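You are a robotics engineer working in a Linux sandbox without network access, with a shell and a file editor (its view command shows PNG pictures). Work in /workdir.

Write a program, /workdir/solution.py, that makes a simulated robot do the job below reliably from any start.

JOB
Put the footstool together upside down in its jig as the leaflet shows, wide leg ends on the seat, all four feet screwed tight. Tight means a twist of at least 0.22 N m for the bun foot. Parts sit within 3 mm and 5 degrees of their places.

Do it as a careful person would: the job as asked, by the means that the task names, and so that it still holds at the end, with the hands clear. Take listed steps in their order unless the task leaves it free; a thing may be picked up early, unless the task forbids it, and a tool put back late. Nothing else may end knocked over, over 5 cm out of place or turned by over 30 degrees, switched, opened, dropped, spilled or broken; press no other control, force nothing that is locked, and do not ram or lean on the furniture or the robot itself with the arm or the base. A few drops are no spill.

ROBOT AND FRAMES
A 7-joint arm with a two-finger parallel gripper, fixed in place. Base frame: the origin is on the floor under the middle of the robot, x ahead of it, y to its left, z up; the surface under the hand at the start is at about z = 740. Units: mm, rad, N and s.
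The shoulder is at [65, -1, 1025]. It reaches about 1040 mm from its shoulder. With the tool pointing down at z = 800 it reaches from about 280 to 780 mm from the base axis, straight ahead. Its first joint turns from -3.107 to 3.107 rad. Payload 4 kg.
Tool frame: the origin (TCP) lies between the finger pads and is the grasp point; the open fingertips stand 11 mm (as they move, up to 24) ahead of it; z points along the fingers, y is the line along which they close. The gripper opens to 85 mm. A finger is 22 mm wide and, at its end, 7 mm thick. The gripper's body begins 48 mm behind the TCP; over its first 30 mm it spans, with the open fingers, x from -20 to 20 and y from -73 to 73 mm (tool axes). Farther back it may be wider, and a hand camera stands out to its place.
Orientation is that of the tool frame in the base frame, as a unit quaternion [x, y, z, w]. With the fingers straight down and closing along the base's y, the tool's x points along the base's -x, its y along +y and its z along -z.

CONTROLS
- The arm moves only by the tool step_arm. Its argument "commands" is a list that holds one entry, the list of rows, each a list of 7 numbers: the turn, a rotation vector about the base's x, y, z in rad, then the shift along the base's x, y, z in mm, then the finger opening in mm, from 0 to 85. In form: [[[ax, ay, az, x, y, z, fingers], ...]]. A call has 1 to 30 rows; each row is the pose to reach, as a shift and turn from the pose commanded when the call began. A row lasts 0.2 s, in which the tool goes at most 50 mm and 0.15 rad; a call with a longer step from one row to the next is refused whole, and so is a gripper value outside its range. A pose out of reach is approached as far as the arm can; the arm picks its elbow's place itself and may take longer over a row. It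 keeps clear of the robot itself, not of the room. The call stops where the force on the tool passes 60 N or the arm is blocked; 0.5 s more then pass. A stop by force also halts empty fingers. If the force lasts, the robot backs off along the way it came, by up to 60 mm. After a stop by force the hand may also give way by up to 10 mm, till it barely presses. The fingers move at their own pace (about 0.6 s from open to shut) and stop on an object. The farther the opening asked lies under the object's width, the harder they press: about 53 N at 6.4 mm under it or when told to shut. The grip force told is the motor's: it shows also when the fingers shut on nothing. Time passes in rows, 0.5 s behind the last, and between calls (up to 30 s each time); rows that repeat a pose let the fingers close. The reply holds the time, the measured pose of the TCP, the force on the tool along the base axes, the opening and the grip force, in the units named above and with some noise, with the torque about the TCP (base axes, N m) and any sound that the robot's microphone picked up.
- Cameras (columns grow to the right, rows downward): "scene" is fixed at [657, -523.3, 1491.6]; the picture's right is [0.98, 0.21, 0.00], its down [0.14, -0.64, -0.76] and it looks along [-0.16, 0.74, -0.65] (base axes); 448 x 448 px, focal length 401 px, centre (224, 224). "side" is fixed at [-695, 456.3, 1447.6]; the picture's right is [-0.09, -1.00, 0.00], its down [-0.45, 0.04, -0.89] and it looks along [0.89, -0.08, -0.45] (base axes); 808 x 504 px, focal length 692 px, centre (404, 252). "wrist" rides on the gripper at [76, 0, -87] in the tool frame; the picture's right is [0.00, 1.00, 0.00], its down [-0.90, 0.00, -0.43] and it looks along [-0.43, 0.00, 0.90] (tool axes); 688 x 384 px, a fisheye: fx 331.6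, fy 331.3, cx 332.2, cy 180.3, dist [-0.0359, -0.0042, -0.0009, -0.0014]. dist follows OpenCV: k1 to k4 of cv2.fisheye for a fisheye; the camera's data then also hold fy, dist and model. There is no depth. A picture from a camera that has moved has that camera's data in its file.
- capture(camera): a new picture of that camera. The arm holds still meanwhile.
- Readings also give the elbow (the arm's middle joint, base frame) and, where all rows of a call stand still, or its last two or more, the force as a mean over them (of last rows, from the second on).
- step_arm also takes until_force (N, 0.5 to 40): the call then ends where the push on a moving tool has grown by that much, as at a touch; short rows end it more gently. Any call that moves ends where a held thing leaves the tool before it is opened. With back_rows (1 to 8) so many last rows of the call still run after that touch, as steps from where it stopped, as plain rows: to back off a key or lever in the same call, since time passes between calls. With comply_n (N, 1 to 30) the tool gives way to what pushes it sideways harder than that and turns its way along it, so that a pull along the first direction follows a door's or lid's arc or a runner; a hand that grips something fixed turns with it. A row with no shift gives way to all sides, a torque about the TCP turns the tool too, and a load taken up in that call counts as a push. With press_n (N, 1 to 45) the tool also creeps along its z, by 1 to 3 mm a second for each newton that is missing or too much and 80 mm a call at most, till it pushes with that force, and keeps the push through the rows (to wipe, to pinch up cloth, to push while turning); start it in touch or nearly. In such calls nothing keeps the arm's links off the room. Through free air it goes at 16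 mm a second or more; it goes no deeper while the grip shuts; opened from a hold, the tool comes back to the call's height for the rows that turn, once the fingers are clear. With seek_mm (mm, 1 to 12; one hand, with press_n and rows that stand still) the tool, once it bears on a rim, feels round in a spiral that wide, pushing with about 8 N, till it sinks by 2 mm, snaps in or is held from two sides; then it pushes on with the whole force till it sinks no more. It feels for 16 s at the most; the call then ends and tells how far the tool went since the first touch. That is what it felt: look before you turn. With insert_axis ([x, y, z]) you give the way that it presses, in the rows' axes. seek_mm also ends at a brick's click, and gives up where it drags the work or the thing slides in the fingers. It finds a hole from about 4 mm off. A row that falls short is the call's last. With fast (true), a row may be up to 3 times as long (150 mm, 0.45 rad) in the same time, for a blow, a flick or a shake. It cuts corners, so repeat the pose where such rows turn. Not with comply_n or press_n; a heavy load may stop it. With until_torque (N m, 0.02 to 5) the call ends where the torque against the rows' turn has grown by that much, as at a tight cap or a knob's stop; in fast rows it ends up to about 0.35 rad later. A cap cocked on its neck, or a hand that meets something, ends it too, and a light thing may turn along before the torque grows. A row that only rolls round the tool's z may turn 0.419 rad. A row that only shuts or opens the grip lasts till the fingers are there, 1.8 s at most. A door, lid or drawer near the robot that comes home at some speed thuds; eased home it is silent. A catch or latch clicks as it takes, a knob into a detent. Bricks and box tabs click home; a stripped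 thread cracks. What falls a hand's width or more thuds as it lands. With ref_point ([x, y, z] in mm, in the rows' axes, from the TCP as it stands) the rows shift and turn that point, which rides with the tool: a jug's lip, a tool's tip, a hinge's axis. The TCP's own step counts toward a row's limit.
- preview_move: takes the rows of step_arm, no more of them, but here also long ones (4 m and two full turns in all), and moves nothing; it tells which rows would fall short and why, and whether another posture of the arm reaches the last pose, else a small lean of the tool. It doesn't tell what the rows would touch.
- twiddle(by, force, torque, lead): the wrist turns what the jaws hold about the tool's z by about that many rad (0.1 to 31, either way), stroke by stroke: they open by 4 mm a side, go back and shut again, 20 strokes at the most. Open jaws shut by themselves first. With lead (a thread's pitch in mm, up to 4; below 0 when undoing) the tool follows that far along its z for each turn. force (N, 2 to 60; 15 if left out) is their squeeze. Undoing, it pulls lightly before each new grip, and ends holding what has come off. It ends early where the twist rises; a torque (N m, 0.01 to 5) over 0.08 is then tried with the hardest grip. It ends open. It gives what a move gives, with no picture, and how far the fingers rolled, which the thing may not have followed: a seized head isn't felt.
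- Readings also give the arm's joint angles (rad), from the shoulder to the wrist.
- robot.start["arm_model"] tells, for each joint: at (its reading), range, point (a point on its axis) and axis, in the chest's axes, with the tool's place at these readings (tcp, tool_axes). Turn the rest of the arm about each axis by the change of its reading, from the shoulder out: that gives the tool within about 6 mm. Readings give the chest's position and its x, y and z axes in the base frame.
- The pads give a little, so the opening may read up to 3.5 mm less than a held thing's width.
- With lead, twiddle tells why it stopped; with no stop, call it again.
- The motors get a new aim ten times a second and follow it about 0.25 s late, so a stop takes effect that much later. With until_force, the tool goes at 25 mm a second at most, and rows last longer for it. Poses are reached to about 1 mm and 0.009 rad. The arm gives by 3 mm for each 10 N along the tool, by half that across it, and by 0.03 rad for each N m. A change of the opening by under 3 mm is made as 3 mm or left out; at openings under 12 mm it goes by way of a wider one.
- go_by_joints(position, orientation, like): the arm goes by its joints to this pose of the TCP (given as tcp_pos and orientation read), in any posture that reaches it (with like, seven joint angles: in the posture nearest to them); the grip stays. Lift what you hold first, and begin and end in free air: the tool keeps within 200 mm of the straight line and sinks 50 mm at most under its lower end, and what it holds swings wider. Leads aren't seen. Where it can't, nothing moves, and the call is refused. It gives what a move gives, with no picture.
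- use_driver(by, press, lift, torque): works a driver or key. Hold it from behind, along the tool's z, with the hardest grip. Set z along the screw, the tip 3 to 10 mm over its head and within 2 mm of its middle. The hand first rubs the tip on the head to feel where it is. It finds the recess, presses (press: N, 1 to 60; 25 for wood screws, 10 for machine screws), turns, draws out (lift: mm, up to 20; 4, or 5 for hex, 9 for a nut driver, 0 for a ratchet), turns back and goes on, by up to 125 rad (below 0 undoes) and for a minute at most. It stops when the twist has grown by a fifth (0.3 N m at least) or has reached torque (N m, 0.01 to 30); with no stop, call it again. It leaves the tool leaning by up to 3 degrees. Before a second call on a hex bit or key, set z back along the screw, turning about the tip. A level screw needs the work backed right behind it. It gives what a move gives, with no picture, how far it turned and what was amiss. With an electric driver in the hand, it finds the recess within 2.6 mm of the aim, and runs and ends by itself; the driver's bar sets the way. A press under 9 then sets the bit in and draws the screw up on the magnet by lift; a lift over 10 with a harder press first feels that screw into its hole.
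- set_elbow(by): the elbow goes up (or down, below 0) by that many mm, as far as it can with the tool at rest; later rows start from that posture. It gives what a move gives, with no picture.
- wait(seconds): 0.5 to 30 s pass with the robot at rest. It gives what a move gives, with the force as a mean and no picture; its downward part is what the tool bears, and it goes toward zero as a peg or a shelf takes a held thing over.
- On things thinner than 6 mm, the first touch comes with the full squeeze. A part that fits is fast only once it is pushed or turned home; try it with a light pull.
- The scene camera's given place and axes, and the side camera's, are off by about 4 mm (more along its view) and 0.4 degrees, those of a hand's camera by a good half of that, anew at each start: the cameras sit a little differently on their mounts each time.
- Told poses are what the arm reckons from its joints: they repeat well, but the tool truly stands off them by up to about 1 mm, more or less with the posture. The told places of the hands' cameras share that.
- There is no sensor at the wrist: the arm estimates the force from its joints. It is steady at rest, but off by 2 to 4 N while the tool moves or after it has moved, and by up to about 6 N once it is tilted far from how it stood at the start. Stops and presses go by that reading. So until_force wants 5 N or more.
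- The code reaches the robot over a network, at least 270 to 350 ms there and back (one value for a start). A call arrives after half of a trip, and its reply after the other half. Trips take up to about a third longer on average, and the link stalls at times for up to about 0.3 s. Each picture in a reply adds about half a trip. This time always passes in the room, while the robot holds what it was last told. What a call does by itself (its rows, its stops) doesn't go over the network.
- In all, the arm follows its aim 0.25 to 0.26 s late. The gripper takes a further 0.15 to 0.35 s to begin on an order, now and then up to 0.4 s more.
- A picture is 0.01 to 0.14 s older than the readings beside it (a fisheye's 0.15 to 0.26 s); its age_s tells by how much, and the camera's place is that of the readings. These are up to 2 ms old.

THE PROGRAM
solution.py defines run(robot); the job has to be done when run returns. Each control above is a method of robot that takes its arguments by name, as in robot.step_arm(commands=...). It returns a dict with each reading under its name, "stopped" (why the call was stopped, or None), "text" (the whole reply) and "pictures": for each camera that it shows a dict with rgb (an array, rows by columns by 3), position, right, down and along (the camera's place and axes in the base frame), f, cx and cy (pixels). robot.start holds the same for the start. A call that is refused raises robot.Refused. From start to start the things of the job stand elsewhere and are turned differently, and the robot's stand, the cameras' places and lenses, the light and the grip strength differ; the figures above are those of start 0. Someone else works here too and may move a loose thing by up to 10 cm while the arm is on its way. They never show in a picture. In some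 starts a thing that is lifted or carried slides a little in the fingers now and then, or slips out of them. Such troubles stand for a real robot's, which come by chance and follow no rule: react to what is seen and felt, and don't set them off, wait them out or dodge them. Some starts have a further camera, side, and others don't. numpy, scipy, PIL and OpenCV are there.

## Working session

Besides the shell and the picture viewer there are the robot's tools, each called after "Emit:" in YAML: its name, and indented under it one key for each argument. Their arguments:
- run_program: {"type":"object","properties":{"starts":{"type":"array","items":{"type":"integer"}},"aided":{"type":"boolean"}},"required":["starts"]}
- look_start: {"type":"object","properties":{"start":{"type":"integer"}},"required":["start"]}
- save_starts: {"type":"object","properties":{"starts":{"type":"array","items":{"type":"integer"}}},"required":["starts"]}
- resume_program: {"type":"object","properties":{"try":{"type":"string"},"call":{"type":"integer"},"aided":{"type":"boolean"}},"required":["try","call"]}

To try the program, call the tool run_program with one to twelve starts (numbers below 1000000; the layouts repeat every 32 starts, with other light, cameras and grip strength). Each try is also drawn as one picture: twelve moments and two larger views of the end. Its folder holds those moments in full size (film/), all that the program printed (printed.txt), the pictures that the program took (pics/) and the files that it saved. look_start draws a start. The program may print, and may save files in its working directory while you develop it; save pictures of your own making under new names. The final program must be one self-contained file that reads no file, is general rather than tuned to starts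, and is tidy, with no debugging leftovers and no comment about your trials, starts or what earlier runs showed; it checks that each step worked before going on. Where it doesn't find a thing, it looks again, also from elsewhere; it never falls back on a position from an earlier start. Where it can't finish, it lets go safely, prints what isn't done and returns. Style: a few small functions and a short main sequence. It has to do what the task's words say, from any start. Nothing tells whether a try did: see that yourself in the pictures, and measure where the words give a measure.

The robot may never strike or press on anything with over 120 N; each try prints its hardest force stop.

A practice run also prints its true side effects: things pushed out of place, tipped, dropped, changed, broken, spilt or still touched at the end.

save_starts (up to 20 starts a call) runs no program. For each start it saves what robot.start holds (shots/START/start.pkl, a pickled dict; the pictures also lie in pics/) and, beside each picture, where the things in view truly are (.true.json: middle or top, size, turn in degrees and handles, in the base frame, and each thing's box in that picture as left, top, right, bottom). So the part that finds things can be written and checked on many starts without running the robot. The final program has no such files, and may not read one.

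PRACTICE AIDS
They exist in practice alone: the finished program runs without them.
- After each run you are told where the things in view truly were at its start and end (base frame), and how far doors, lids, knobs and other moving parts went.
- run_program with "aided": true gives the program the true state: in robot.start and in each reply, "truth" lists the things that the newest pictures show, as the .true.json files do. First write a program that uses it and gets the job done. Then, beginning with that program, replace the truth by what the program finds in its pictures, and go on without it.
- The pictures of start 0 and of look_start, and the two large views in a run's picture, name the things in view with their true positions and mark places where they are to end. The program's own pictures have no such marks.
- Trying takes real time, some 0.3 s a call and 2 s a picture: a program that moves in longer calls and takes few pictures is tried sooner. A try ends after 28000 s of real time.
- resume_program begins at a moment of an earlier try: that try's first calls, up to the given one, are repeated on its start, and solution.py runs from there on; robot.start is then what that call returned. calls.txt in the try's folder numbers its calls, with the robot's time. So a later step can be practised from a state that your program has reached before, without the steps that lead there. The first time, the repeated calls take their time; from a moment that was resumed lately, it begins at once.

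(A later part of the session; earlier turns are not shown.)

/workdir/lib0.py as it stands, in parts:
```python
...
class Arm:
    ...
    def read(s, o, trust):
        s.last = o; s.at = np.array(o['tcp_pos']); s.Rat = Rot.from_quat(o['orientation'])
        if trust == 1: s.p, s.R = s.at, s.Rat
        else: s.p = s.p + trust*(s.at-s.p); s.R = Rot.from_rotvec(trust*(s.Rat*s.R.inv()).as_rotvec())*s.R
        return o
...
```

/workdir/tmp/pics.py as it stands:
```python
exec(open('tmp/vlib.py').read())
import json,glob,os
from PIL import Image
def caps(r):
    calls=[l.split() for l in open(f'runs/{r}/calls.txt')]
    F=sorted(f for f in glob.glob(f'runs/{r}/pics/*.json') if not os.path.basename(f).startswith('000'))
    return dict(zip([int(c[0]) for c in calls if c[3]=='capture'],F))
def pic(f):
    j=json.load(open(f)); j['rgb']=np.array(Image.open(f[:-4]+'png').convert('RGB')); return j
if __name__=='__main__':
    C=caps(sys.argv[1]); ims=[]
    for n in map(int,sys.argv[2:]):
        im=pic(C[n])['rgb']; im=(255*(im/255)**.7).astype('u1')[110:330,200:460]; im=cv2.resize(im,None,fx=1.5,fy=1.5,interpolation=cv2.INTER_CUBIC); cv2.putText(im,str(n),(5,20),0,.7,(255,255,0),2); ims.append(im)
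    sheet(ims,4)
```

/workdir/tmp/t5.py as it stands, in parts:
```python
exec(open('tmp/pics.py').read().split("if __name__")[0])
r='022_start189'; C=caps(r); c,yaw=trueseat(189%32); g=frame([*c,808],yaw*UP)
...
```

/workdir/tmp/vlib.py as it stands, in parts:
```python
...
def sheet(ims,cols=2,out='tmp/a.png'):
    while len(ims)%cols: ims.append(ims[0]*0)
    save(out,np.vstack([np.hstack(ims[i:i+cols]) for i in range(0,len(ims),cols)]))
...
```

Emit:
run_program:
  starts: [192,193,195,197,199,200,201,203,204,206,208,209]

```text
start 192: the program ran to its end; ended at 825 s after 309 calls; force stops 0; side effects: none; picture: runs/024_start192/film.png
truly, at the start (base frame, mm): turned stool leg middle [253.0, 576.0, 807.0], turned 174.0 degrees; turned stool leg middle [379.0, 543.0, 807.0], turned 77.0 degrees; turned stool leg middle [153.0, 518.0, 807.0], turned 68.0 degrees; turned stool leg middle [392.0, 677.0, 807.0], turned 180.0 degrees; notched stretcher middle [654.0, 194.0, 760.0], turned 45.0 degrees; notched stretcher middle [700.0, 148.0, 760.0], turned 45.0 degrees; bun foot middle [704.0, -57.0, 766.0], turned 77.0 degrees; bun foot middle [796.0, -64.0, 754.0], turned -70.0 degrees; bun foot middle [586.0, -36.0, 761.0], turned -49.0 degrees; bun foot middle [894.0, 197.0, 761.0], turned -38.0 degrees; padded stool top middle [523.0, 339.0, 850.0], turned -45.0 degrees; stool jig middle [502.0, 318.0, 761.0], turned -45.0 degrees
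truly, at the end (base frame, mm): turned stool leg middle [524.0, 451.0, 863.0], turned 148.0 degrees; turned stool leg middle [522.0, 229.0, 863.0], turned 46.0 degrees; turned stool leg middle [634.0, 339.0, 863.0], turned 18.0 degrees; turned stool leg middle [413.0, 342.0, 863.0], turned 160.0 degrees; notched stretcher middle [524.0, 341.0, 926.0], turned -1.0 degrees; notched stretcher middle [524.0, 341.0, 926.0], turned 89.0 degrees; bun foot middle [634.0, 339.0, 948.0], turned 72.0 degrees; bun foot middle [522.0, 230.0, 948.0], turned -48.0 degrees; bun foot middle [524.0, 451.0, 948.0], turned -29.0 degrees; bun foot middle [413.0, 341.0, 948.0], turned -23.0 degrees; padded stool top middle [523.0, 340.0, 850.0], turned -46.0 degrees; stool jig middle [502.0, 318.0, 761.0], turned -45.0 degrees
The footstool is assembled and its feet are tight.

start 193: the program ran to its end; ended at 691 s after 277 calls; force stops 0; side effects: none; picture: runs/024_start193/film.png
truly, at the start (base frame, mm): turned stool leg middle [321.0, 127.0, 807.0], turned 28.0 degrees; turned stool leg middle [579.0, 151.0, 807.0], turned -3.0 degrees; turned stool leg middle [315.0, 240.0, 807.0], turned 116.0 degrees; turned stool leg middle [561.0, 223.0, 807.0], turned -39.0 degrees; notched stretcher middle [450.0, -325.0, 760.0], turned 0.0 degrees; notched stretcher middle [450.0, -390.0, 760.0], turned 0.0 degrees; bun foot middle [321.0, -468.0, 766.0], turned -26.0 degrees; bun foot middle [409.0, -449.0, 766.0], turned -156.0 degrees; bun foot middle [376.0, -548.0, 766.0], turned 45.0 degrees; bun foot middle [500.0, -498.0, 766.0], turned 78.0 degrees; padded stool top middle [460.0, -130.0, 850.0], turned -90.0 degrees; stool jig middle [430.0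, -130.0, 761.0], turned -90.0 degrees; footstool leaflet middle [764.0, -155.0, 873.0], turned -81.0 degrees
truly, at the end (base frame, mm): turned stool leg middle [380.0, -207.0, 863.0], turned -28.0 degrees; turned stool leg middle [538.0, -53.0, 863.0], turned -20.0 degrees; turned stool leg middle [537.0, -210.0, 863.0], turned 45.0 degrees; turned stool leg middle [382.0, -51.0, 863.0], turned -75.0 degrees; notched stretcher middle [460.0, -130.0, 926.0], turned -46.0 degrees; notched stretcher middle [460.0, -130.0, 926.0], turned 44.0 degrees; bun foot middle [537.0, -209.0, 948.0], turned -36.0 degrees; bun foot middle [381.0, -207.0, 948.0], turned -152.0 degrees; bun foot middle [538.0, -53.0, 948.0], turned 98.0 degrees; bun foot middle [382.0, -51.0, 948.0], turned 112.0 degrees; padded stool top middle [460.0, -130.0, 850.0], turned -91.0 degrees; stool jig middle [430.0, -130.0, 761.0], turned -90.0 degrees
The footstool is assembled and its feet are tight.

start 195: the program ran to its end; ended at 724 s after 296 calls; force stops 0; side effects: none; picture: runs/024_start195/film.png
truly, at the start (base frame, mm): turned stool leg middle [288.0, 409.0, 807.0], turned -12.0 degrees; turned stool leg middle [346.0, 523.0, 807.0], turned -133.0 degrees; turned stool leg middle [189.0, 338.0, 807.0], turned 153.0 degrees; turned stool leg middle [375.0, 469.0, 807.0], turned -141.0 degrees; notched stretcher middle [619.0, 89.0, 760.0], turned 45.0 degrees; notched stretcher middle [665.0, 43.0, 760.0], turned 45.0 degrees; bun foot middle [657.0, -61.0, 766.0], turned -171.0 degrees; bun foot middle [781.0, -132.0, 754.0], turned 179.0 degrees; bun foot middle [717.0, -10.0, 766.0], turned -86.0 degrees; bun foot middle [814.0, -54.0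, 766.0], turned 149.0 degrees; padded stool top middle [488.0, 234.0, 850.0], turned -45.0 degrees; stool jig middle [467.0, 212.0, 761.0], turned -45.0 degrees
truly, at the end (base frame, mm): turned stool leg middle [597.0, 233.0, 863.0], turned -46.0 degrees; turned stool leg middle [375.0, 233.0, 863.0], turned -163.0 degrees; turned stool leg middle [485.0, 122.0, 863.0], turned 98.0 degrees; turned stool leg middle [486.0, 343.0, 863.0], turned -168.0 degrees; notched stretcher middle [486.0, 233.0, 926.0], turned 0.0 degrees; notched stretcher middle [486.0, 233.0, 926.0], turned 90.0 degrees; bun foot middle [596.0, 232.0, 948.0], turned -170.0 degrees; bun foot middle [487.0, 343.0, 948.0], turned -109.0 degrees; bun foot middle [485.0, 123.0, 948.0], turned -77.0 degrees; bun foot middle [376.0, 234.0, 948.0], turned 175.0 degrees; padded stool top middle [486.0, 233.0, 850.0], turned -45.0 degrees; stool jig middle [467.0, 212.0, 761.0], turned -45.0 degrees
The footstool is assembled and its feet are tight.

start 197: the program ran to its end; ended at 679 s after 264 calls; force stops 0; side effects: none; picture: runs/024_start197/film.png
truly, at the start (base frame, mm): turned stool leg middle [279.0, 431.0, 807.0], turned -122.0 degrees; turned stool leg middle [419.0, 597.0, 807.0], turned 161.0 degrees; turned stool leg middle [239.0, 481.0, 807.0], turned -157.0 degrees; turned stool leg middle [383.0, 675.0, 807.0], turned 111.0 degrees; notched stretcher middle [654.0, 194.0, 760.0], turned 45.0 degrees; notched stretcher middle [700.0, 148.0, 760.0], turned 45.0 degrees; bun foot middle [718.0, 8.0, 766.0], turned 131.0 degrees; bun foot middle [649.0, -48.0, 766.0], turned -142.0 degrees; bun foot middle [774.0, 117.0, 766.0], turned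 -45.0 degrees; bun foot middle [898.0, 175.0, 766.0], turned -31.0 degrees
truly, at the end (base frame, mm): turned stool leg middle [635.0, 339.0, 863.0], turned -156.0 degrees; turned stool leg middle [526.0, 451.0, 863.0], turned 147.0 degrees; turned stool leg middle [523.0, 231.0, 863.0], turned 162.0 degrees; turned stool leg middle [413.0, 342.0, 863.0], turned 92.0 degrees; notched stretcher middle [523.0, 341.0, 926.0], turned 0.0 degrees; notched stretcher middle [523.0, 341.0, 926.0], turned 89.0 degrees; bun foot middle [522.0, 231.0, 948.0], turned 139.0 degrees; bun foot middle [634.0, 340.0, 948.0], turned -144.0 degrees; bun foot middle [525.0, 452.0, 948.0], turned -16.0 degrees; bun foot middle [413.0, 343.0, 948.0], turned -13.0 degrees; padded stool top middle [524.0, 341.0, 850.0], turned -46.0 degrees; stool jig middle [502.0, 318.0, 761.0], turned -45.0 degrees
The footstool is assembled and its feet are tight.

start 199: the program ran to its end; ended at 700 s after 280 calls; force stops 0; side effects: none; picture: runs/024_start199/film.png
truly, at the start (base frame, mm): turned stool leg middle [187.0, 424.0, 807.0], turned -90.0 degrees; turned stool leg middle [321.0, 666.0, 807.0], turned 148.0 degrees; turned stool leg middle [174.0, 557.0, 807.0], turned 41.0 degrees; turned stool leg middle [293.0, 543.0, 807.0], turned -177.0 degrees; notched stretcher middle [583.0, 195.0, 760.0], turned 45.0 degrees; notched stretcher middle [629.0, 149.0, 760.0], turned 45.0 degrees; bun foot middle [627.0, 15.0, 766.0], turned 59.0 degrees; bun foot middle [654.0, 90.0, 766.0], turned -15.0 degrees; bun foot middle [715.0, -68.0, 754.0], turned 78.0 degrees; bun foot middle [847.0, 94.0, 760.0], turned 147.0 degrees; padded stool top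 middle [452.0, 340.0, 850.0], turned -45.0 degrees; stool jig middle [431.0, 318.0, 761.0], turned -45.0 degrees
truly, at the end (base frame, mm): turned stool leg middle [563.0, 338.0, 863.0], turned -134.0 degrees; turned stool leg middle [341.0, 340.0, 863.0], turned 123.0 degrees; turned stool leg middle [451.0, 228.0, 863.0], turned -8.0 degrees; turned stool leg middle [453.0, 449.0, 863.0], turned 161.0 degrees; notched stretcher middle [453.0, 339.0, 926.0], turned 0.0 degrees; notched stretcher middle [452.0, 339.0, 926.0], turned 90.0 degrees; bun foot middle [562.0, 338.0, 948.0], turned 51.0 degrees; bun foot middle [451.0, 229.0, 948.0], turned -2.0 degrees; bun foot middle [453.0, 450.0, 948.0], turned 130.0 degrees; bun foot middle [341.0, 340.0, 948.0], turned -170.0 degrees; padded stool top middle [452.0, 339.0, 850.0], turned -45.0 degrees; stool jig middle [431.0, 318.0, 761.0], turned -45.0 degrees
The footstool is assembled and its feet are tight.

start 200: the program ran to its end; ended at 1218 s after 451 calls; force stops 0; side effects: none; picture: runs/024_start200/film.png
truly, at the start (base frame, mm): turned stool leg middle [204.0, 308.0, 807.0], turned -2.0 degrees; turned stool leg middle [343.0, 426.0, 807.0], turned -91.0 degrees; turned stool leg middle [166.0, 443.0, 807.0], turned -164.0 degrees; turned stool leg middle [423.0, 476.0, 807.0], turned -72.0 degrees; notched stretcher middle [619.0, 89.0, 760.0], turned 45.0 degrees; notched stretcher middle [665.0, 43.0, 760.0], turned 45.0 degrees; bun foot middle [622.0, -166.0, 766.0], turned -48.0 degrees; bun foot middle [644.0, -81.0, 766.0], turned 46.0 degrees; bun foot middle [786.0, -43.0, 766.0], turned 22.0 degrees; bun foot middle [845.0, 70.0, 766.0],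 turned -169.0 degrees; padded stool top middle [488.0, 234.0, 850.0], turned -45.0 degrees; stool jig middle [467.0, 212.0, 761.0], turned -45.0 degrees
truly, at the end (base frame, mm): turned stool leg middle [597.0, 234.0, 863.0], turned -37.0 degrees; turned stool leg middle [486.0, 123.0, 863.0], turned -132.0 degrees; turned stool leg middle [486.0, 345.0, 863.0], turned 165.0 degrees; turned stool leg middle [376.0, 235.0, 863.0], turned -95.0 degrees; notched stretcher middle [486.0, 235.0, 926.0], turned 180.0 degrees; notched stretcher middle [486.0, 235.0, 926.0], turned 90.0 degrees; bun foot middle [487.0, 344.0, 948.0], turned 18.0 degrees; bun foot middle [486.0, 124.0, 948.0], turned 63.0 degrees; bun foot middle [597.0, 233.0, 948.0], turned 24.0 degrees; bun foot middle [376.0, 235.0, 948.0], turned -147.0 degrees; padded stool top middle [486.0, 234.0, 850.0], turned -45.0 degrees; stool jig middle [467.0, 212.0, 761.0], turned -45.0 degrees
The footstool is assembled and its feet are tight.

start 201: the program ran to its end; ended at 719 s after 278 calls; force stops 0; side effects: none; picture: runs/024_start201/film.png
truly, at the start (base frame, mm): turned stool leg middle [377.0, 350.0, 807.0], turned -103.0 degrees; turned stool leg middle [547.0, 205.0, 807.0], turned 23.0 degrees; turned stool leg middle [338.0, 280.0, 807.0], turned -35.0 degrees; turned stool leg middle [491.0, 269.0, 807.0], turned -99.0 degrees; notched stretcher middle [450.0, -225.0, 760.0], turned 0.0 degrees; notched stretcher middle [450.0, -290.0, 760.0], turned 0.0 degrees; bun foot middle [293.0, -362.0, 766.0], turned 146.0 degrees; bun foot middle [375.0, -501.0, 754.0], turned 93.0 degrees; bun foot middle [269.0, -282.0, 766.0], turned 45.0 degrees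; bun foot middle [561.0, -444.0, 766.0], turned -100.0 degrees; padded stool top middle [460.0, -30.0, 850.0], turned -90.0 degrees; stool jig middle [430.0, -30.0, 761.0], turned -90.0 degrees; footstool leaflet middle [745.0, 61.0, 873.0], turned -87.0 degrees
truly, at the end (base frame, mm): turned stool leg middle [536.0, -107.0, 863.0], turned -165.0 degrees; turned stool leg middle [383.0, 50.0, 863.0], turned 15.0 degrees; turned stool leg middle [380.0, -106.0, 863.0], turned -96.0 degrees; turned stool leg middle [538.0, 48.0, 863.0], turned -126.0 degrees; notched stretcher middle [459.0, -29.0, 926.0], turned -46.0 degrees; notched stretcher middle [458.0, -29.0, 926.0], turned 44.0 degrees; bun foot middle [536.0, -108.0, 948.0], turned 160.0 degrees; bun foot middle [380.0, -106.0, 948.0], turned 134.0 degrees; bun foot middle [538.0, 48.0, 948.0], turned 86.0 degrees; bun foot middle [382.0, 50.0, 948.0], turned -50.0 degrees; padded stool top middle [459.0, -29.0, 850.0], turned -91.0 degrees; stool jig middle [430.0, -30.0, 761.0], turned -90.0 degrees; footstool leaflet middle [745.0, 61.0, 873.0], turned -87.0 degrees
The footstool is assembled and its feet are tight.

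start 203: the program ran to its end; ended at 700 s after 265 calls; force stops 0; side effects: none; picture: runs/024_start203/film.png
truly, at the start (base frame, mm): turned stool leg middle [145.0, 524.0, 807.0], turned -159.0 degrees; turned stool leg middle [360.0, 636.0, 807.0], turned 73.0 degrees; turned stool leg middle [249.0, 475.0, 807.0], turned -125.0 degrees; turned stool leg middle [365.0, 522.0, 807.0], turned 92.0 degrees; notched stretcher middle [619.0, 159.0, 760.0], turned 45.0 degrees; notched stretcher middle [665.0, 113.0, 760.0], turned 45.0 degrees; bun foot middle [602.0, -47.0, 766.0], turned 165.0 degrees; bun foot middle [754.0, -25.0, 766.0], turned 129.0 degrees; bun foot middle [701.0, 21.0, 766.0], turned 10.0 degrees; bun foot middle [871.0, 116.0, 766.0], turned 80.0 degrees; padded stool top middle [488.0, 304.0, 850.0], turned -45.0 degrees; stool jig middle [467.0, 283.0, 761.0], turned -45.0 degrees
truly, at the end (base frame, mm): turned stool leg middle [488.0, 195.0, 863.0], turned 150.0 degrees; turned stool leg middle [377.0, 305.0, 863.0], turned 54.0 degrees; turned stool leg middle [598.0, 305.0, 863.0], turned -163.0 degrees; turned stool leg middle [487.0, 415.0, 863.0], turned 78.0 degrees; notched stretcher middle [488.0, 305.0, 926.0], turned 0.0 degrees; notched stretcher middle [488.0, 305.0, 926.0], turned 90.0 degrees; bun foot middle [598.0, 305.0, 948.0], turned 161.0 degrees; bun foot middle [487.0, 415.0, 948.0], turned 176.0 degrees; bun foot middle [488.0, 195.0, 948.0], turned 39.0 degrees; bun foot middle [377.0, 305.0, 948.0], turned 105.0 degrees; padded stool top middle [488.0, 305.0, 850.0], turned -45.0 degrees; stool jig middle [467.0, 283.0, 761.0], turned -45.0 degrees; footstool leaflet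 middle [656.0, 512.0, 873.0], turned -46.0 degrees
The footstool is assembled and its feet are tight.

start 204: the program ran to its end; ended at 864 s after 309 calls; force stops 0; side effects: none; picture: runs/024_start204/film.png
truly, at the start (base frame, mm): turned stool leg middle [399.0, 478.0, 807.0], turned 104.0 degrees; turned stool leg middle [363.0, 608.0, 807.0], turned 138.0 degrees; turned stool leg middle [261.0, 427.0, 807.0], turned -70.0 degrees; turned stool leg middle [478.0, 591.0, 807.0], turned 26.0 degrees; notched stretcher middle [689.0, 159.0, 760.0], turned 45.0 degrees; notched stretcher middle [735.0, 113.0, 760.0], turned 45.0 degrees; bun foot middle [735.0, 22.0, 766.0], turned -148.0 degrees; bun foot middle [776.0, -53.0, 766.0], turned 54.0 degrees; bun foot middle [650.0, -80.0, 766.0], turned -151.0 degrees; bun foot middle [920.0, 27.0, 761.0], turned -163.0 degrees
truly, at the end (base frame, mm): turned stool leg middle [559.0, 195.0, 863.0], turned 66.0 degrees; turned stool leg middle [559.0, 415.0, 863.0], turned 119.0 degrees; turned stool leg middle [669.0, 304.0, 863.0], turned -106.0 degrees; turned stool leg middle [448.0, 306.0, 863.0], turned 15.0 degrees; notched stretcher middle [559.0, 305.0, 926.0], turned 0.0 degrees; notched stretcher middle [560.0, 306.0, 926.0], turned 90.0 degrees; bun foot middle [560.0, 416.0, 948.0], turned -104.0 degrees; bun foot middle [669.0, 305.0, 948.0], turned 59.0 degrees; bun foot middle [559.0, 195.0, 948.0], turned -142.0 degrees; bun foot middle [449.0, 306.0, 948.0], turned -101.0 degrees; padded stool top middle [559.0, 305.0, 850.0], turned -45.0 degrees; stool jig middle [537.0, 283.0, 761.0], turned -45.0 degrees
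The footstool is assembled and its feet are tight.

start 206: the program ran to its end; ended at 747 s after 289 calls; force stops 0; side effects: none; picture: runs/024_start206/film.png
truly, at the start (base frame, mm): turned stool leg middle [188.0, 318.0, 807.0], turned -114.0 degrees; turned stool leg middle [323.0, 581.0, 807.0], turned 82.0 degrees; turned stool leg middle [188.0, 495.0, 807.0], turned 90.0 degrees; turned stool leg middle [284.0, 531.0, 807.0], turned -127.0 degrees; notched stretcher middle [583.0, 124.0, 760.0], turned 45.0 degrees; notched stretcher middle [629.0, 78.0, 760.0], turned 45.0 degrees; bun foot middle [684.0, -56.0, 766.0], turned -175.0 degrees; bun foot middle [630.0, -129.0, 766.0], turned 48.0 degrees; bun foot middle [496.0, -57.0, 766.0], turned -176.0 degrees; bun foot middle [866.0, 86.0, 760.0], turned -10.0 degrees; padded stool top middle [452.0, 269.0, 850.0], turned -45.0 degrees; stool jig middle [431.0, 248.0, 761.0], turned -45.0 degrees
truly, at the end (base frame, mm): turned stool leg middle [563.0, 267.0, 863.0], turned -159.0 degrees; turned stool leg middle [342.0, 271.0, 863.0], turned 59.0 degrees; turned stool leg middle [450.0, 158.0, 863.0], turned 28.0 degrees; turned stool leg middle [454.0, 380.0, 863.0], turned -150.0 degrees; notched stretcher middle [453.0, 269.0, 926.0], turned -1.0 degrees; notched stretcher middle [453.0, 269.0, 926.0], turned 89.0 degrees; bun foot middle [450.0, 159.0, 948.0], turned -164.0 degrees; bun foot middle [563.0, 267.0, 948.0], turned 56.0 degrees; bun foot middle [454.0, 380.0, 948.0], turned -146.0 degrees; bun foot middle [342.0, 271.0, 948.0], turned -16.0 degrees; padded stool top middle [452.0, 269.0, 850.0], turned -46.0 degrees; stool jig middle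 [431.0, 248.0, 761.0], turned -45.0 degrees
The footstool is assembled and its feet are tight.

start 208: the program ran to its end; ended at 802 s after 309 calls; force stops 0; side effects: none; picture: runs/024_start208/film.png
truly, at the start (base frame, mm): turned stool leg middle [224.0, 455.0, 807.0], turned 114.0 degrees; turned stool leg middle [245.0, 561.0, 807.0], turned 109.0 degrees; turned stool leg middle [150.0, 514.0, 807.0], turned 133.0 degrees; turned stool leg middle [317.0, 587.0, 807.0], turned 1.0 degrees; notched stretcher middle [583.0, 124.0, 760.0], turned 45.0 degrees; notched stretcher middle [629.0, 78.0, 760.0], turned 45.0 degrees; bun foot middle [491.0, -65.0, 766.0], turned 59.0 degrees; bun foot middle [674.0, -99.0, 766.0], turned -17.0 degrees; bun foot middle [698.0, -2.0, 766.0], turned 95.0 degrees; bun foot middle [817.0, -9.0, 759.0], turned 141.0 degrees; padded stool top middle [452.0, 269.0, 850.0], turned -45.0 degrees; stool jig middle [431.0, 248.0, 761.0], turned -45.0 degrees
truly, at the end (base frame, mm): turned stool leg middle [341.0, 271.0, 863.0], turned 30.0 degrees; turned stool leg middle [450.0, 159.0, 863.0], turned 67.0 degrees; turned stool leg middle [453.0, 380.0, 863.0], turned 98.0 degrees; turned stool leg middle [562.0, 268.0, 863.0], turned -76.0 degrees; notched stretcher middle [453.0, 269.0, 926.0], turned -1.0 degrees; notched stretcher middle [453.0, 270.0, 926.0], turned 89.0 degrees; bun foot middle [453.0, 380.0, 948.0], turned 94.0 degrees; bun foot middle [342.0, 271.0, 948.0], turned 38.0 degrees; bun foot middle [562.0, 268.0, 948.0], turned 98.0 degrees; bun foot middle [450.0, 159.0, 948.0], turned 172.0 degrees; padded stool top middle [452.0, 270.0, 850.0], turned -46.0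 degrees; stool jig middle [431.0, 248.0, 761.0], turned -45.0 degrees
The footstool is assembled and its feet are tight.

start 209: the program ran to its end; ended at 705 s after 274 calls; force stops 0; side effects: none; picture: runs/024_start209/film.png
truly, at the start (base frame, mm): turned stool leg middle [179.0, 541.0, 807.0], turned -36.0 degrees; turned stool leg middle [320.0, 486.0, 807.0], turned 139.0 degrees; turned stool leg middle [120.0, 478.0, 807.0], turned -64.0 degrees; turned stool leg middle [274.0, 559.0, 807.0], turned -161.0 degrees; notched stretcher middle [583.0, 124.0, 760.0], turned 45.0 degrees; notched stretcher middle [629.0, 78.0, 760.0], turned 45.0 degrees; bun foot middle [691.0, -24.0, 766.0], turned 12.0 degrees; bun foot middle [535.0, -109.0, 766.0], turned -163.0 degrees; bun foot middle [646.0, -104.0, 766.0], turned 126.0 degrees; bun foot middle [807.0, 96.0, 766.0], turned 62.0 degrees; padded stool top middle [452.0, 269.0, 850.0], turned -45.0 degrees; stool jig middle [431.0, 248.0, 761.0], turned -45.0 degrees
truly, at the end (base frame, mm): turned stool leg middle [453.0, 379.0, 863.0], turned -69.0 degrees; turned stool leg middle [449.0, 158.0, 863.0], turned 91.0 degrees; turned stool leg middle [561.0, 267.0, 863.0], turned -118.0 degrees; turned stool leg middle [341.0, 270.0, 863.0], turned 174.0 degrees; notched stretcher middle [452.0, 269.0, 926.0], turned 0.0 degrees; notched stretcher middle [452.0, 269.0, 926.0], turned 89.0 degrees; bun foot middle [450.0, 159.0, 948.0], turned 26.0 degrees; bun foot middle [453.0, 379.0, 948.0], turned -111.0 degrees; bun foot middle [562.0, 267.0, 948.0], turned 136.0 degrees; bun foot middle [341.0, 271.0, 948.0], turned 82.0 degrees; padded stool top middle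 [452.0, 269.0, 850.0], turned -46.0 degrees; stool jig middle [431.0, 248.0, 761.0], turned -45.0 degrees
The footstool is assembled and its feet are tight.
```

```bash
cd /workdir; for r in runs/024_*; do echo "$r joints: $(grep go_by_joints $r/calls.txt | awk '{printf "%s ",$1}') twiddle: $(grep twiddle $r/calls.txt | awk '{printf "%s ",$1}')"; done; cat tmp/tr.py; ls runs/024_start200
```

```text
runs/024_start192 joints: 2 213 308  twiddle: 156 190 252 301 
runs/024_start193 joints: 2 276  twiddle: 164 199 234 269 
runs/024_start195 joints: 2 113 295  twiddle: 188 221 255 288 
runs/024_start197 joints: 2 263  twiddle: 156 189 222 256 
runs/024_start199 joints: 2 279  twiddle: 154 189 223 272 
runs/024_start200 joints: 2 116 186 267 450  twiddle: 340 375 410 443 
runs/024_start201 joints: 2 277  twiddle: 164 199 236 270 
runs/024_start203 joints: 2 264  twiddle: 154 188 221 257 
runs/024_start204 joints: 2 271 308  twiddle: 183 216 250 301 
runs/024_start206 joints: 2 288  twiddle: 156 189 226 281 
runs/024_start208 joints: 2 28 308  twiddle: 196 230 267 301 
runs/024_start209 joints: 2 273  twiddle: 158 195 230 266 
exec(open('tmp/vlib.py').read())
import json,glob,os
r=sys.argv[1]; lo,hi=int(sys.argv[2]),int(sys.argv[3]); c,yaw=trueseat(int(r.split('start')[1])%32); S=frame([*c,808],yaw*UP)
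calls=[l.split() for l in open(f'runs/{r}/calls.txt')]
caps=[(int(c[0]),c[1]) for c in calls if c[3]=='capture']
F=sorted(f for f in glob.glob(f'runs/{r}/pics/*.json') if not os.path.basename(f).startswith('000'))
assert len(F)==len(caps),(len(F),len(caps))
out=[]
for f,(n,t) in zip(F,caps):
    if not lo<=n<=hi: continue
    j=json.load(open(f)); P=frame(j['position']); P[:3,:3]=np.array([j['right'],j['down'],j['along']]).T; T=P@np.linalg.inv(CAMERA)
    out.append(f"{n}:{within(S,T[:3,3]).round().astype(int).tolist()}l{lean(T):.1f}")
print(r,os.path.basename(F[0]),caps[0]); print('  '.join(out).replace(', ',','))
calls.txt
film
film.png
pics
printed.txt
solution.py
```

View /workdir/runs/024_start200/film.png

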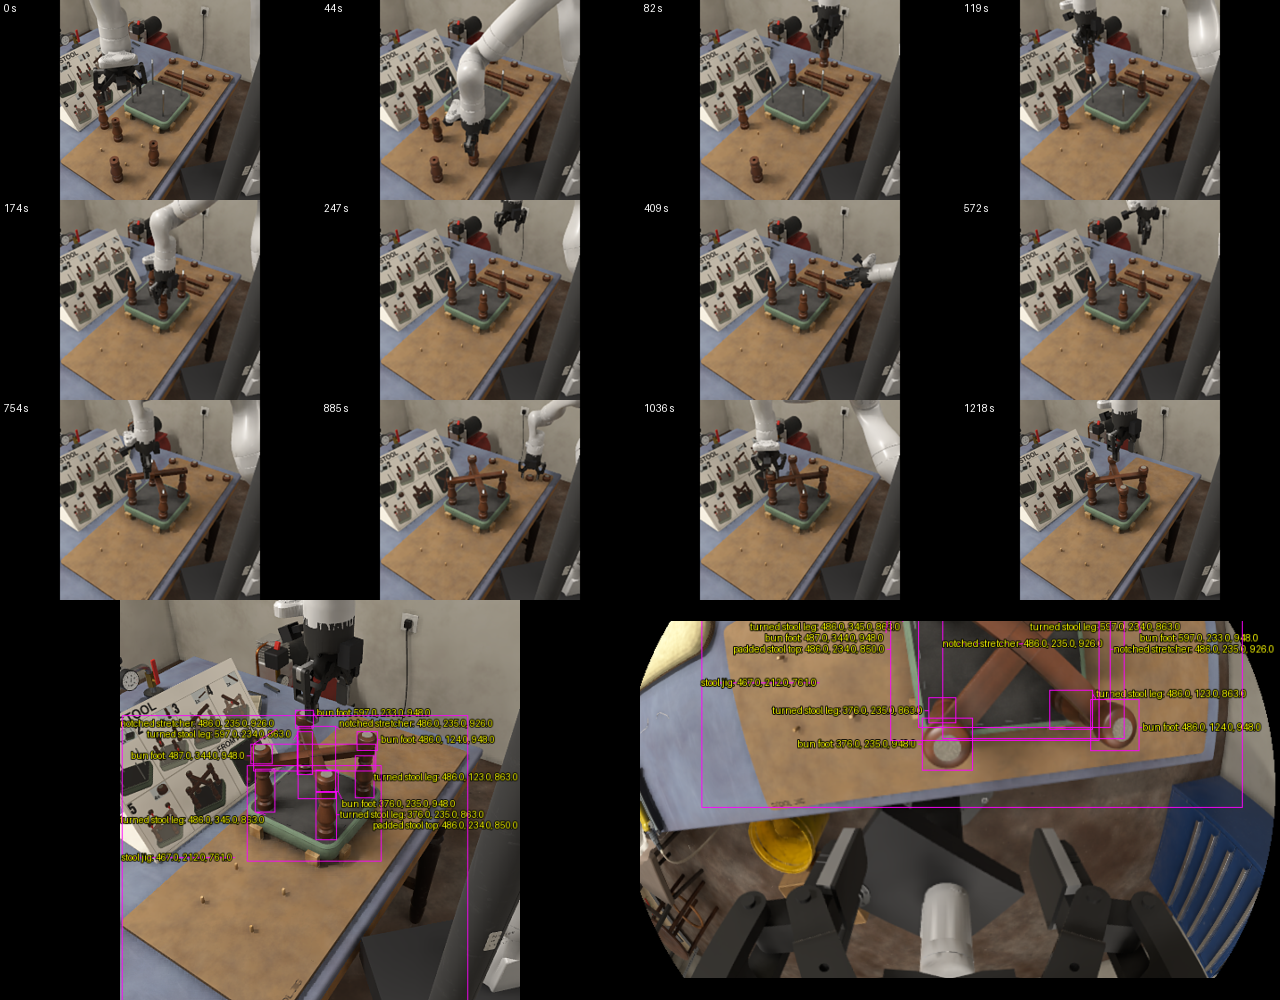

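```bash
cd /workdir; export OMP_NUM_THREADS=1; python3 tmp/tr.py 024_start200 90 330; python3 tmp/tr.py 024_start195 90 160; python3 tmp/tr.py 024_start208 10 90;  python3 tmp/tr.py 024_start192 190 260; python3 tmp/tr.py 024_start204 250 300
```

```text
024_start200 004_wrist.json (3, '9.8')
91:[-80,79,244]l0.0  93:[-80,79,257]l0.0  96:[-79,78,234]l0.0  100:[-15,-228,242]l0.2  102:[-29,-241,91]l0.1  104:[35,-194,69]l0.0  106:[35,-194,-8]l0.0  107:[35,-194,-7]l0.0  109:[35,-194,-31]l0.0  111:[35,-194,-30]l0.0  119:[-27,7,259]l0.1  121:[-24,8,278]l0.1  123:[-3,1,243]l0.1  125:[-36,-161,92]l0.2  127:[-153,3,243]l0.2  129:[147,0,242]l0.1  131:[-14,-228,242]l0.2  133:[-2,300,243]l0.1  135:[-132,281,242]l0.2  137:[-143,-296,242]l0.1  139:[167,299,243]l0.1  141:[-23,-375,243]l0.1  143:[82,-349,236]l0.4  145:[3,-166,92]l0.2  148:[-85,-238,92]l0.1  150:[192,-320,223]l0.5  152:[-1,479,243]l0.2  154:[223,398,236]l0.3  156:[-25,52,237]l0.2  158:[-168,54,238]l0.1  160:[122,49,237]l0.1  162:[-13,-172,237]l0.2  164:[-49,327,237]l0.1  166:[-180,306,237]l0.2  168:[-130,-244,238]l0.1  171:[124,332,237]l0.2  173:[-16,-324,237]l0.1  175:[-138,-169,66]l1.0  177:[-139,-168,-8]l1.0  179:[-139,-168,-33]l1.0  181:[-139,-168,-33]l1.0  189:[-26,8,259]l0.2  191:[-23,9,278]l0.1  193:[-3,1,242]l0.1  195:[-38,-160,92]l0.1  197:[-152,1,243]l0.2  199:[147,1,244]l0.1  201:[-14,-229,243]l0.2  203:[-3,299,242]l0.2  205:[-132,280,243]l0.1  207:[-143,-297,243]l0.1  209:[167,299,242]l0.1  211:[-24,-378,243]l0.1  213:[82,-349,236]l0.3  215:[-58,-157,96]l0.2  217:[193,-320,223]l0.5  219:[-2,478,242]l0.2  221:[222,399,237]l0.3  223:[-24,51,237]l0.1  225:[-168,54,238]l0.1  227:[122,49,238]l0.1  229:[-14,-172,237]l0.2  231:[-48,328,237]l0.1  233:[-180,305,237]l0.2  235:[-130,-244,237]l0.2  237:[123,330,238]l0.1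  239:[-14,-324,238]l0.1  241:[-142,-168,67]l1.0  243:[-138,-165,-8]l1.0  245:[-140,-166,-33]l1.0  247:[-140,-167,-33]l1.0  254:[-17,257,92]l0.2  256:[10,319,74]l0.0  258:[10,321,-8]l0.0  260:[10,319,-25]l0.0  262:[11,319,-25]l0.0  270:[-26,8,258]l0.2  272:[-23,9,278]l0.2  274:[-3,2,243]l0.1  276:[-13,272,93]l0.1  278:[11,322,70]l0.0  280:[11,322,-7]l0.0  282:[10,323,-25]l0.0  284:[10,323,-26]l0.0  286:[31,-31,195]l0.0  288:[32,-31,182]l0.0  291:[32,-32,160]l0.0  295:[34,-257,69]l0.0  297:[35,-259,-8]l0.0  299:[34,-258,-31]l0.0  301:[35,-258,-31]l0.0  303:[32,33,190]l0.0  305:[31,33,177]l0.0  308:[31,33,154]l0.0  312:[12,-404,70]l0.1  314:[12,-403,2]l0.2  316:[14,-403,-30]l0.2  318:[13,-404,-30]l0.2  320:[74,-76,189]l0.2  322:[76,-77,179]l0.2  327:[75,-76,157]l0.2
024_start195 004_wrist.json (3, '11.1')
90:[-80,79,257]l0.0  93:[-80,79,234]l0.0  98:[-14,-228,243]l0.2  100:[-33,-175,92]l0.2  102:[35,-195,69]l0.0  104:[34,-195,-7]l0.0  106:[34,-195,-31]l0.0  108:[34,-195,-31]l0.0  116:[-27,8,258]l0.2  118:[-25,8,278]l0.2  120:[-4,1,243]l0.1  122:[-25,-175,92]l0.2  124:[39,-187,70]l0.0  126:[42,-187,-7]l0.0  128:[41,-187,-31]l0.0  130:[42,-187,-31]l0.0  132:[30,-32,190]l0.0  134:[30,-32,178]l0.0  137:[31,-32,155]l0.0  142:[34,-258,69]l0.0  144:[34,-260,-8]l0.0  146:[34,-259,-31]l0.0  148:[34,-259,-30]l0.0  150:[30,32,190]l0.0  152:[30,32,177]l0.0  155:[30,32,155]l0.0  160:[-91,-327,70]l0.0
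024_start208 004_wrist.json (3, '9.9')
11:[-1,-1,192]l0.0  13:[-1,-1,302]l0.0  15:[-3,298,243]l0.2  17:[-29,292,148]l0.0  19:[-30,292,85]l0.0  21:[-30,292,48]l0.0  23:[-30,292,48]l0.0  31:[53,-71,196]l0.2  33:[57,-71,215]l0.1  35:[-1,-2,242]l0.1  37:[128,318,148]l0.0  39:[130,320,86]l0.0  41:[130,320,48]l0.0  43:[130,320,49]l0.0  45:[79,-79,269]l0.0  47:[80,-79,256]l0.0  50:[79,-79,232]l0.0  54:[61,352,148]l0.0  56:[61,352,86]l0.0  58:[61,352,48]l0.0  60:[61,352,49]l0.0  62:[-78,-79,269]l0.0  64:[-78,-79,258]l0.0  67:[-77,-80,235]l0.0  71:[-39,385,148]l0.0  73:[-40,385,85]l0.0  75:[-40,386,48]l0.0  77:[-40,386,48]l0.0  79:[77,76,270]l0.0  81:[78,78,257]l0.0  84:[79,77,234]l0.0  88:[166,263,59]l0.3  90:[178,263,12]l0.3
024_start192 004_wrist.json (3, '11.0')
193:[-78,-80,217]l0.0  195:[-34,-370,242]l0.2  197:[-234,-307,58]l0.3  199:[-229,-310,4]l0.4  201:[-229,-310,-35]l0.4  203:[-229,-310,-35]l0.4  205:[79,71,194]l0.2  216:[53,77,286]l0.2  218:[55,77,306]l0.2  220:[-1,-1,242]l0.2  222:[-151,1,243]l0.1  224:[-106,186,70]l0.0  226:[-108,186,0]l0.0  228:[-107,186,-30]l0.0  230:[-107,186,-30]l0.0  232:[79,77,191]l0.0  234:[79,77,178]l0.0  239:[77,76,157]l0.1  255:[79,77,218]l0.0  257:[-35,-367,242]l0.2  260:[171,-330,62]l0.5
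024_start204 004_wrist.json (3, '12.4')
253:[80,80,218]l0.0  255:[-53,-345,239]l0.3  258:[32,-457,61]l0.5  260:[51,-451,10]l0.5  262:[58,-449,-35]l0.5  264:[58,-449,-35]l0.5  273:[-148,-183,70]l0.0  275:[-150,-181,0]l0.0  277:[-150,-181,-30]l0.0  279:[-150,-182,-30]l0.0  281:[-76,80,190]l0.0  283:[-77,79,177]l0.1  286:[-78,79,156]l0.0
```

```bash
cd /workdir; export OMP_NUM_THREADS=1; cat > tmp/full.py <<'E'
exec(open('tmp/pics.py').read().split("if __name__")[0])
ims=[]
for a in sys.argv[1:]:
    r,ns=a.split(':'); C=caps(r)
    for n in map(int,ns.split(',')):
        im=pic(C[n])['rgb']; im=np.ascontiguousarray((255*(im/255)**.7).astype('u1')[:330,90:590]); cv2.putText(im,f'{r[-3:]}:{n}',(5,20),0,.7,(255,255,0),2); ims.append(im)
sheet(ims,3)
E
python3 tmp/full.py 024_start200:111,125,131,145,175,181,195,241,247,254,262,276
```

```text
(no output)
```

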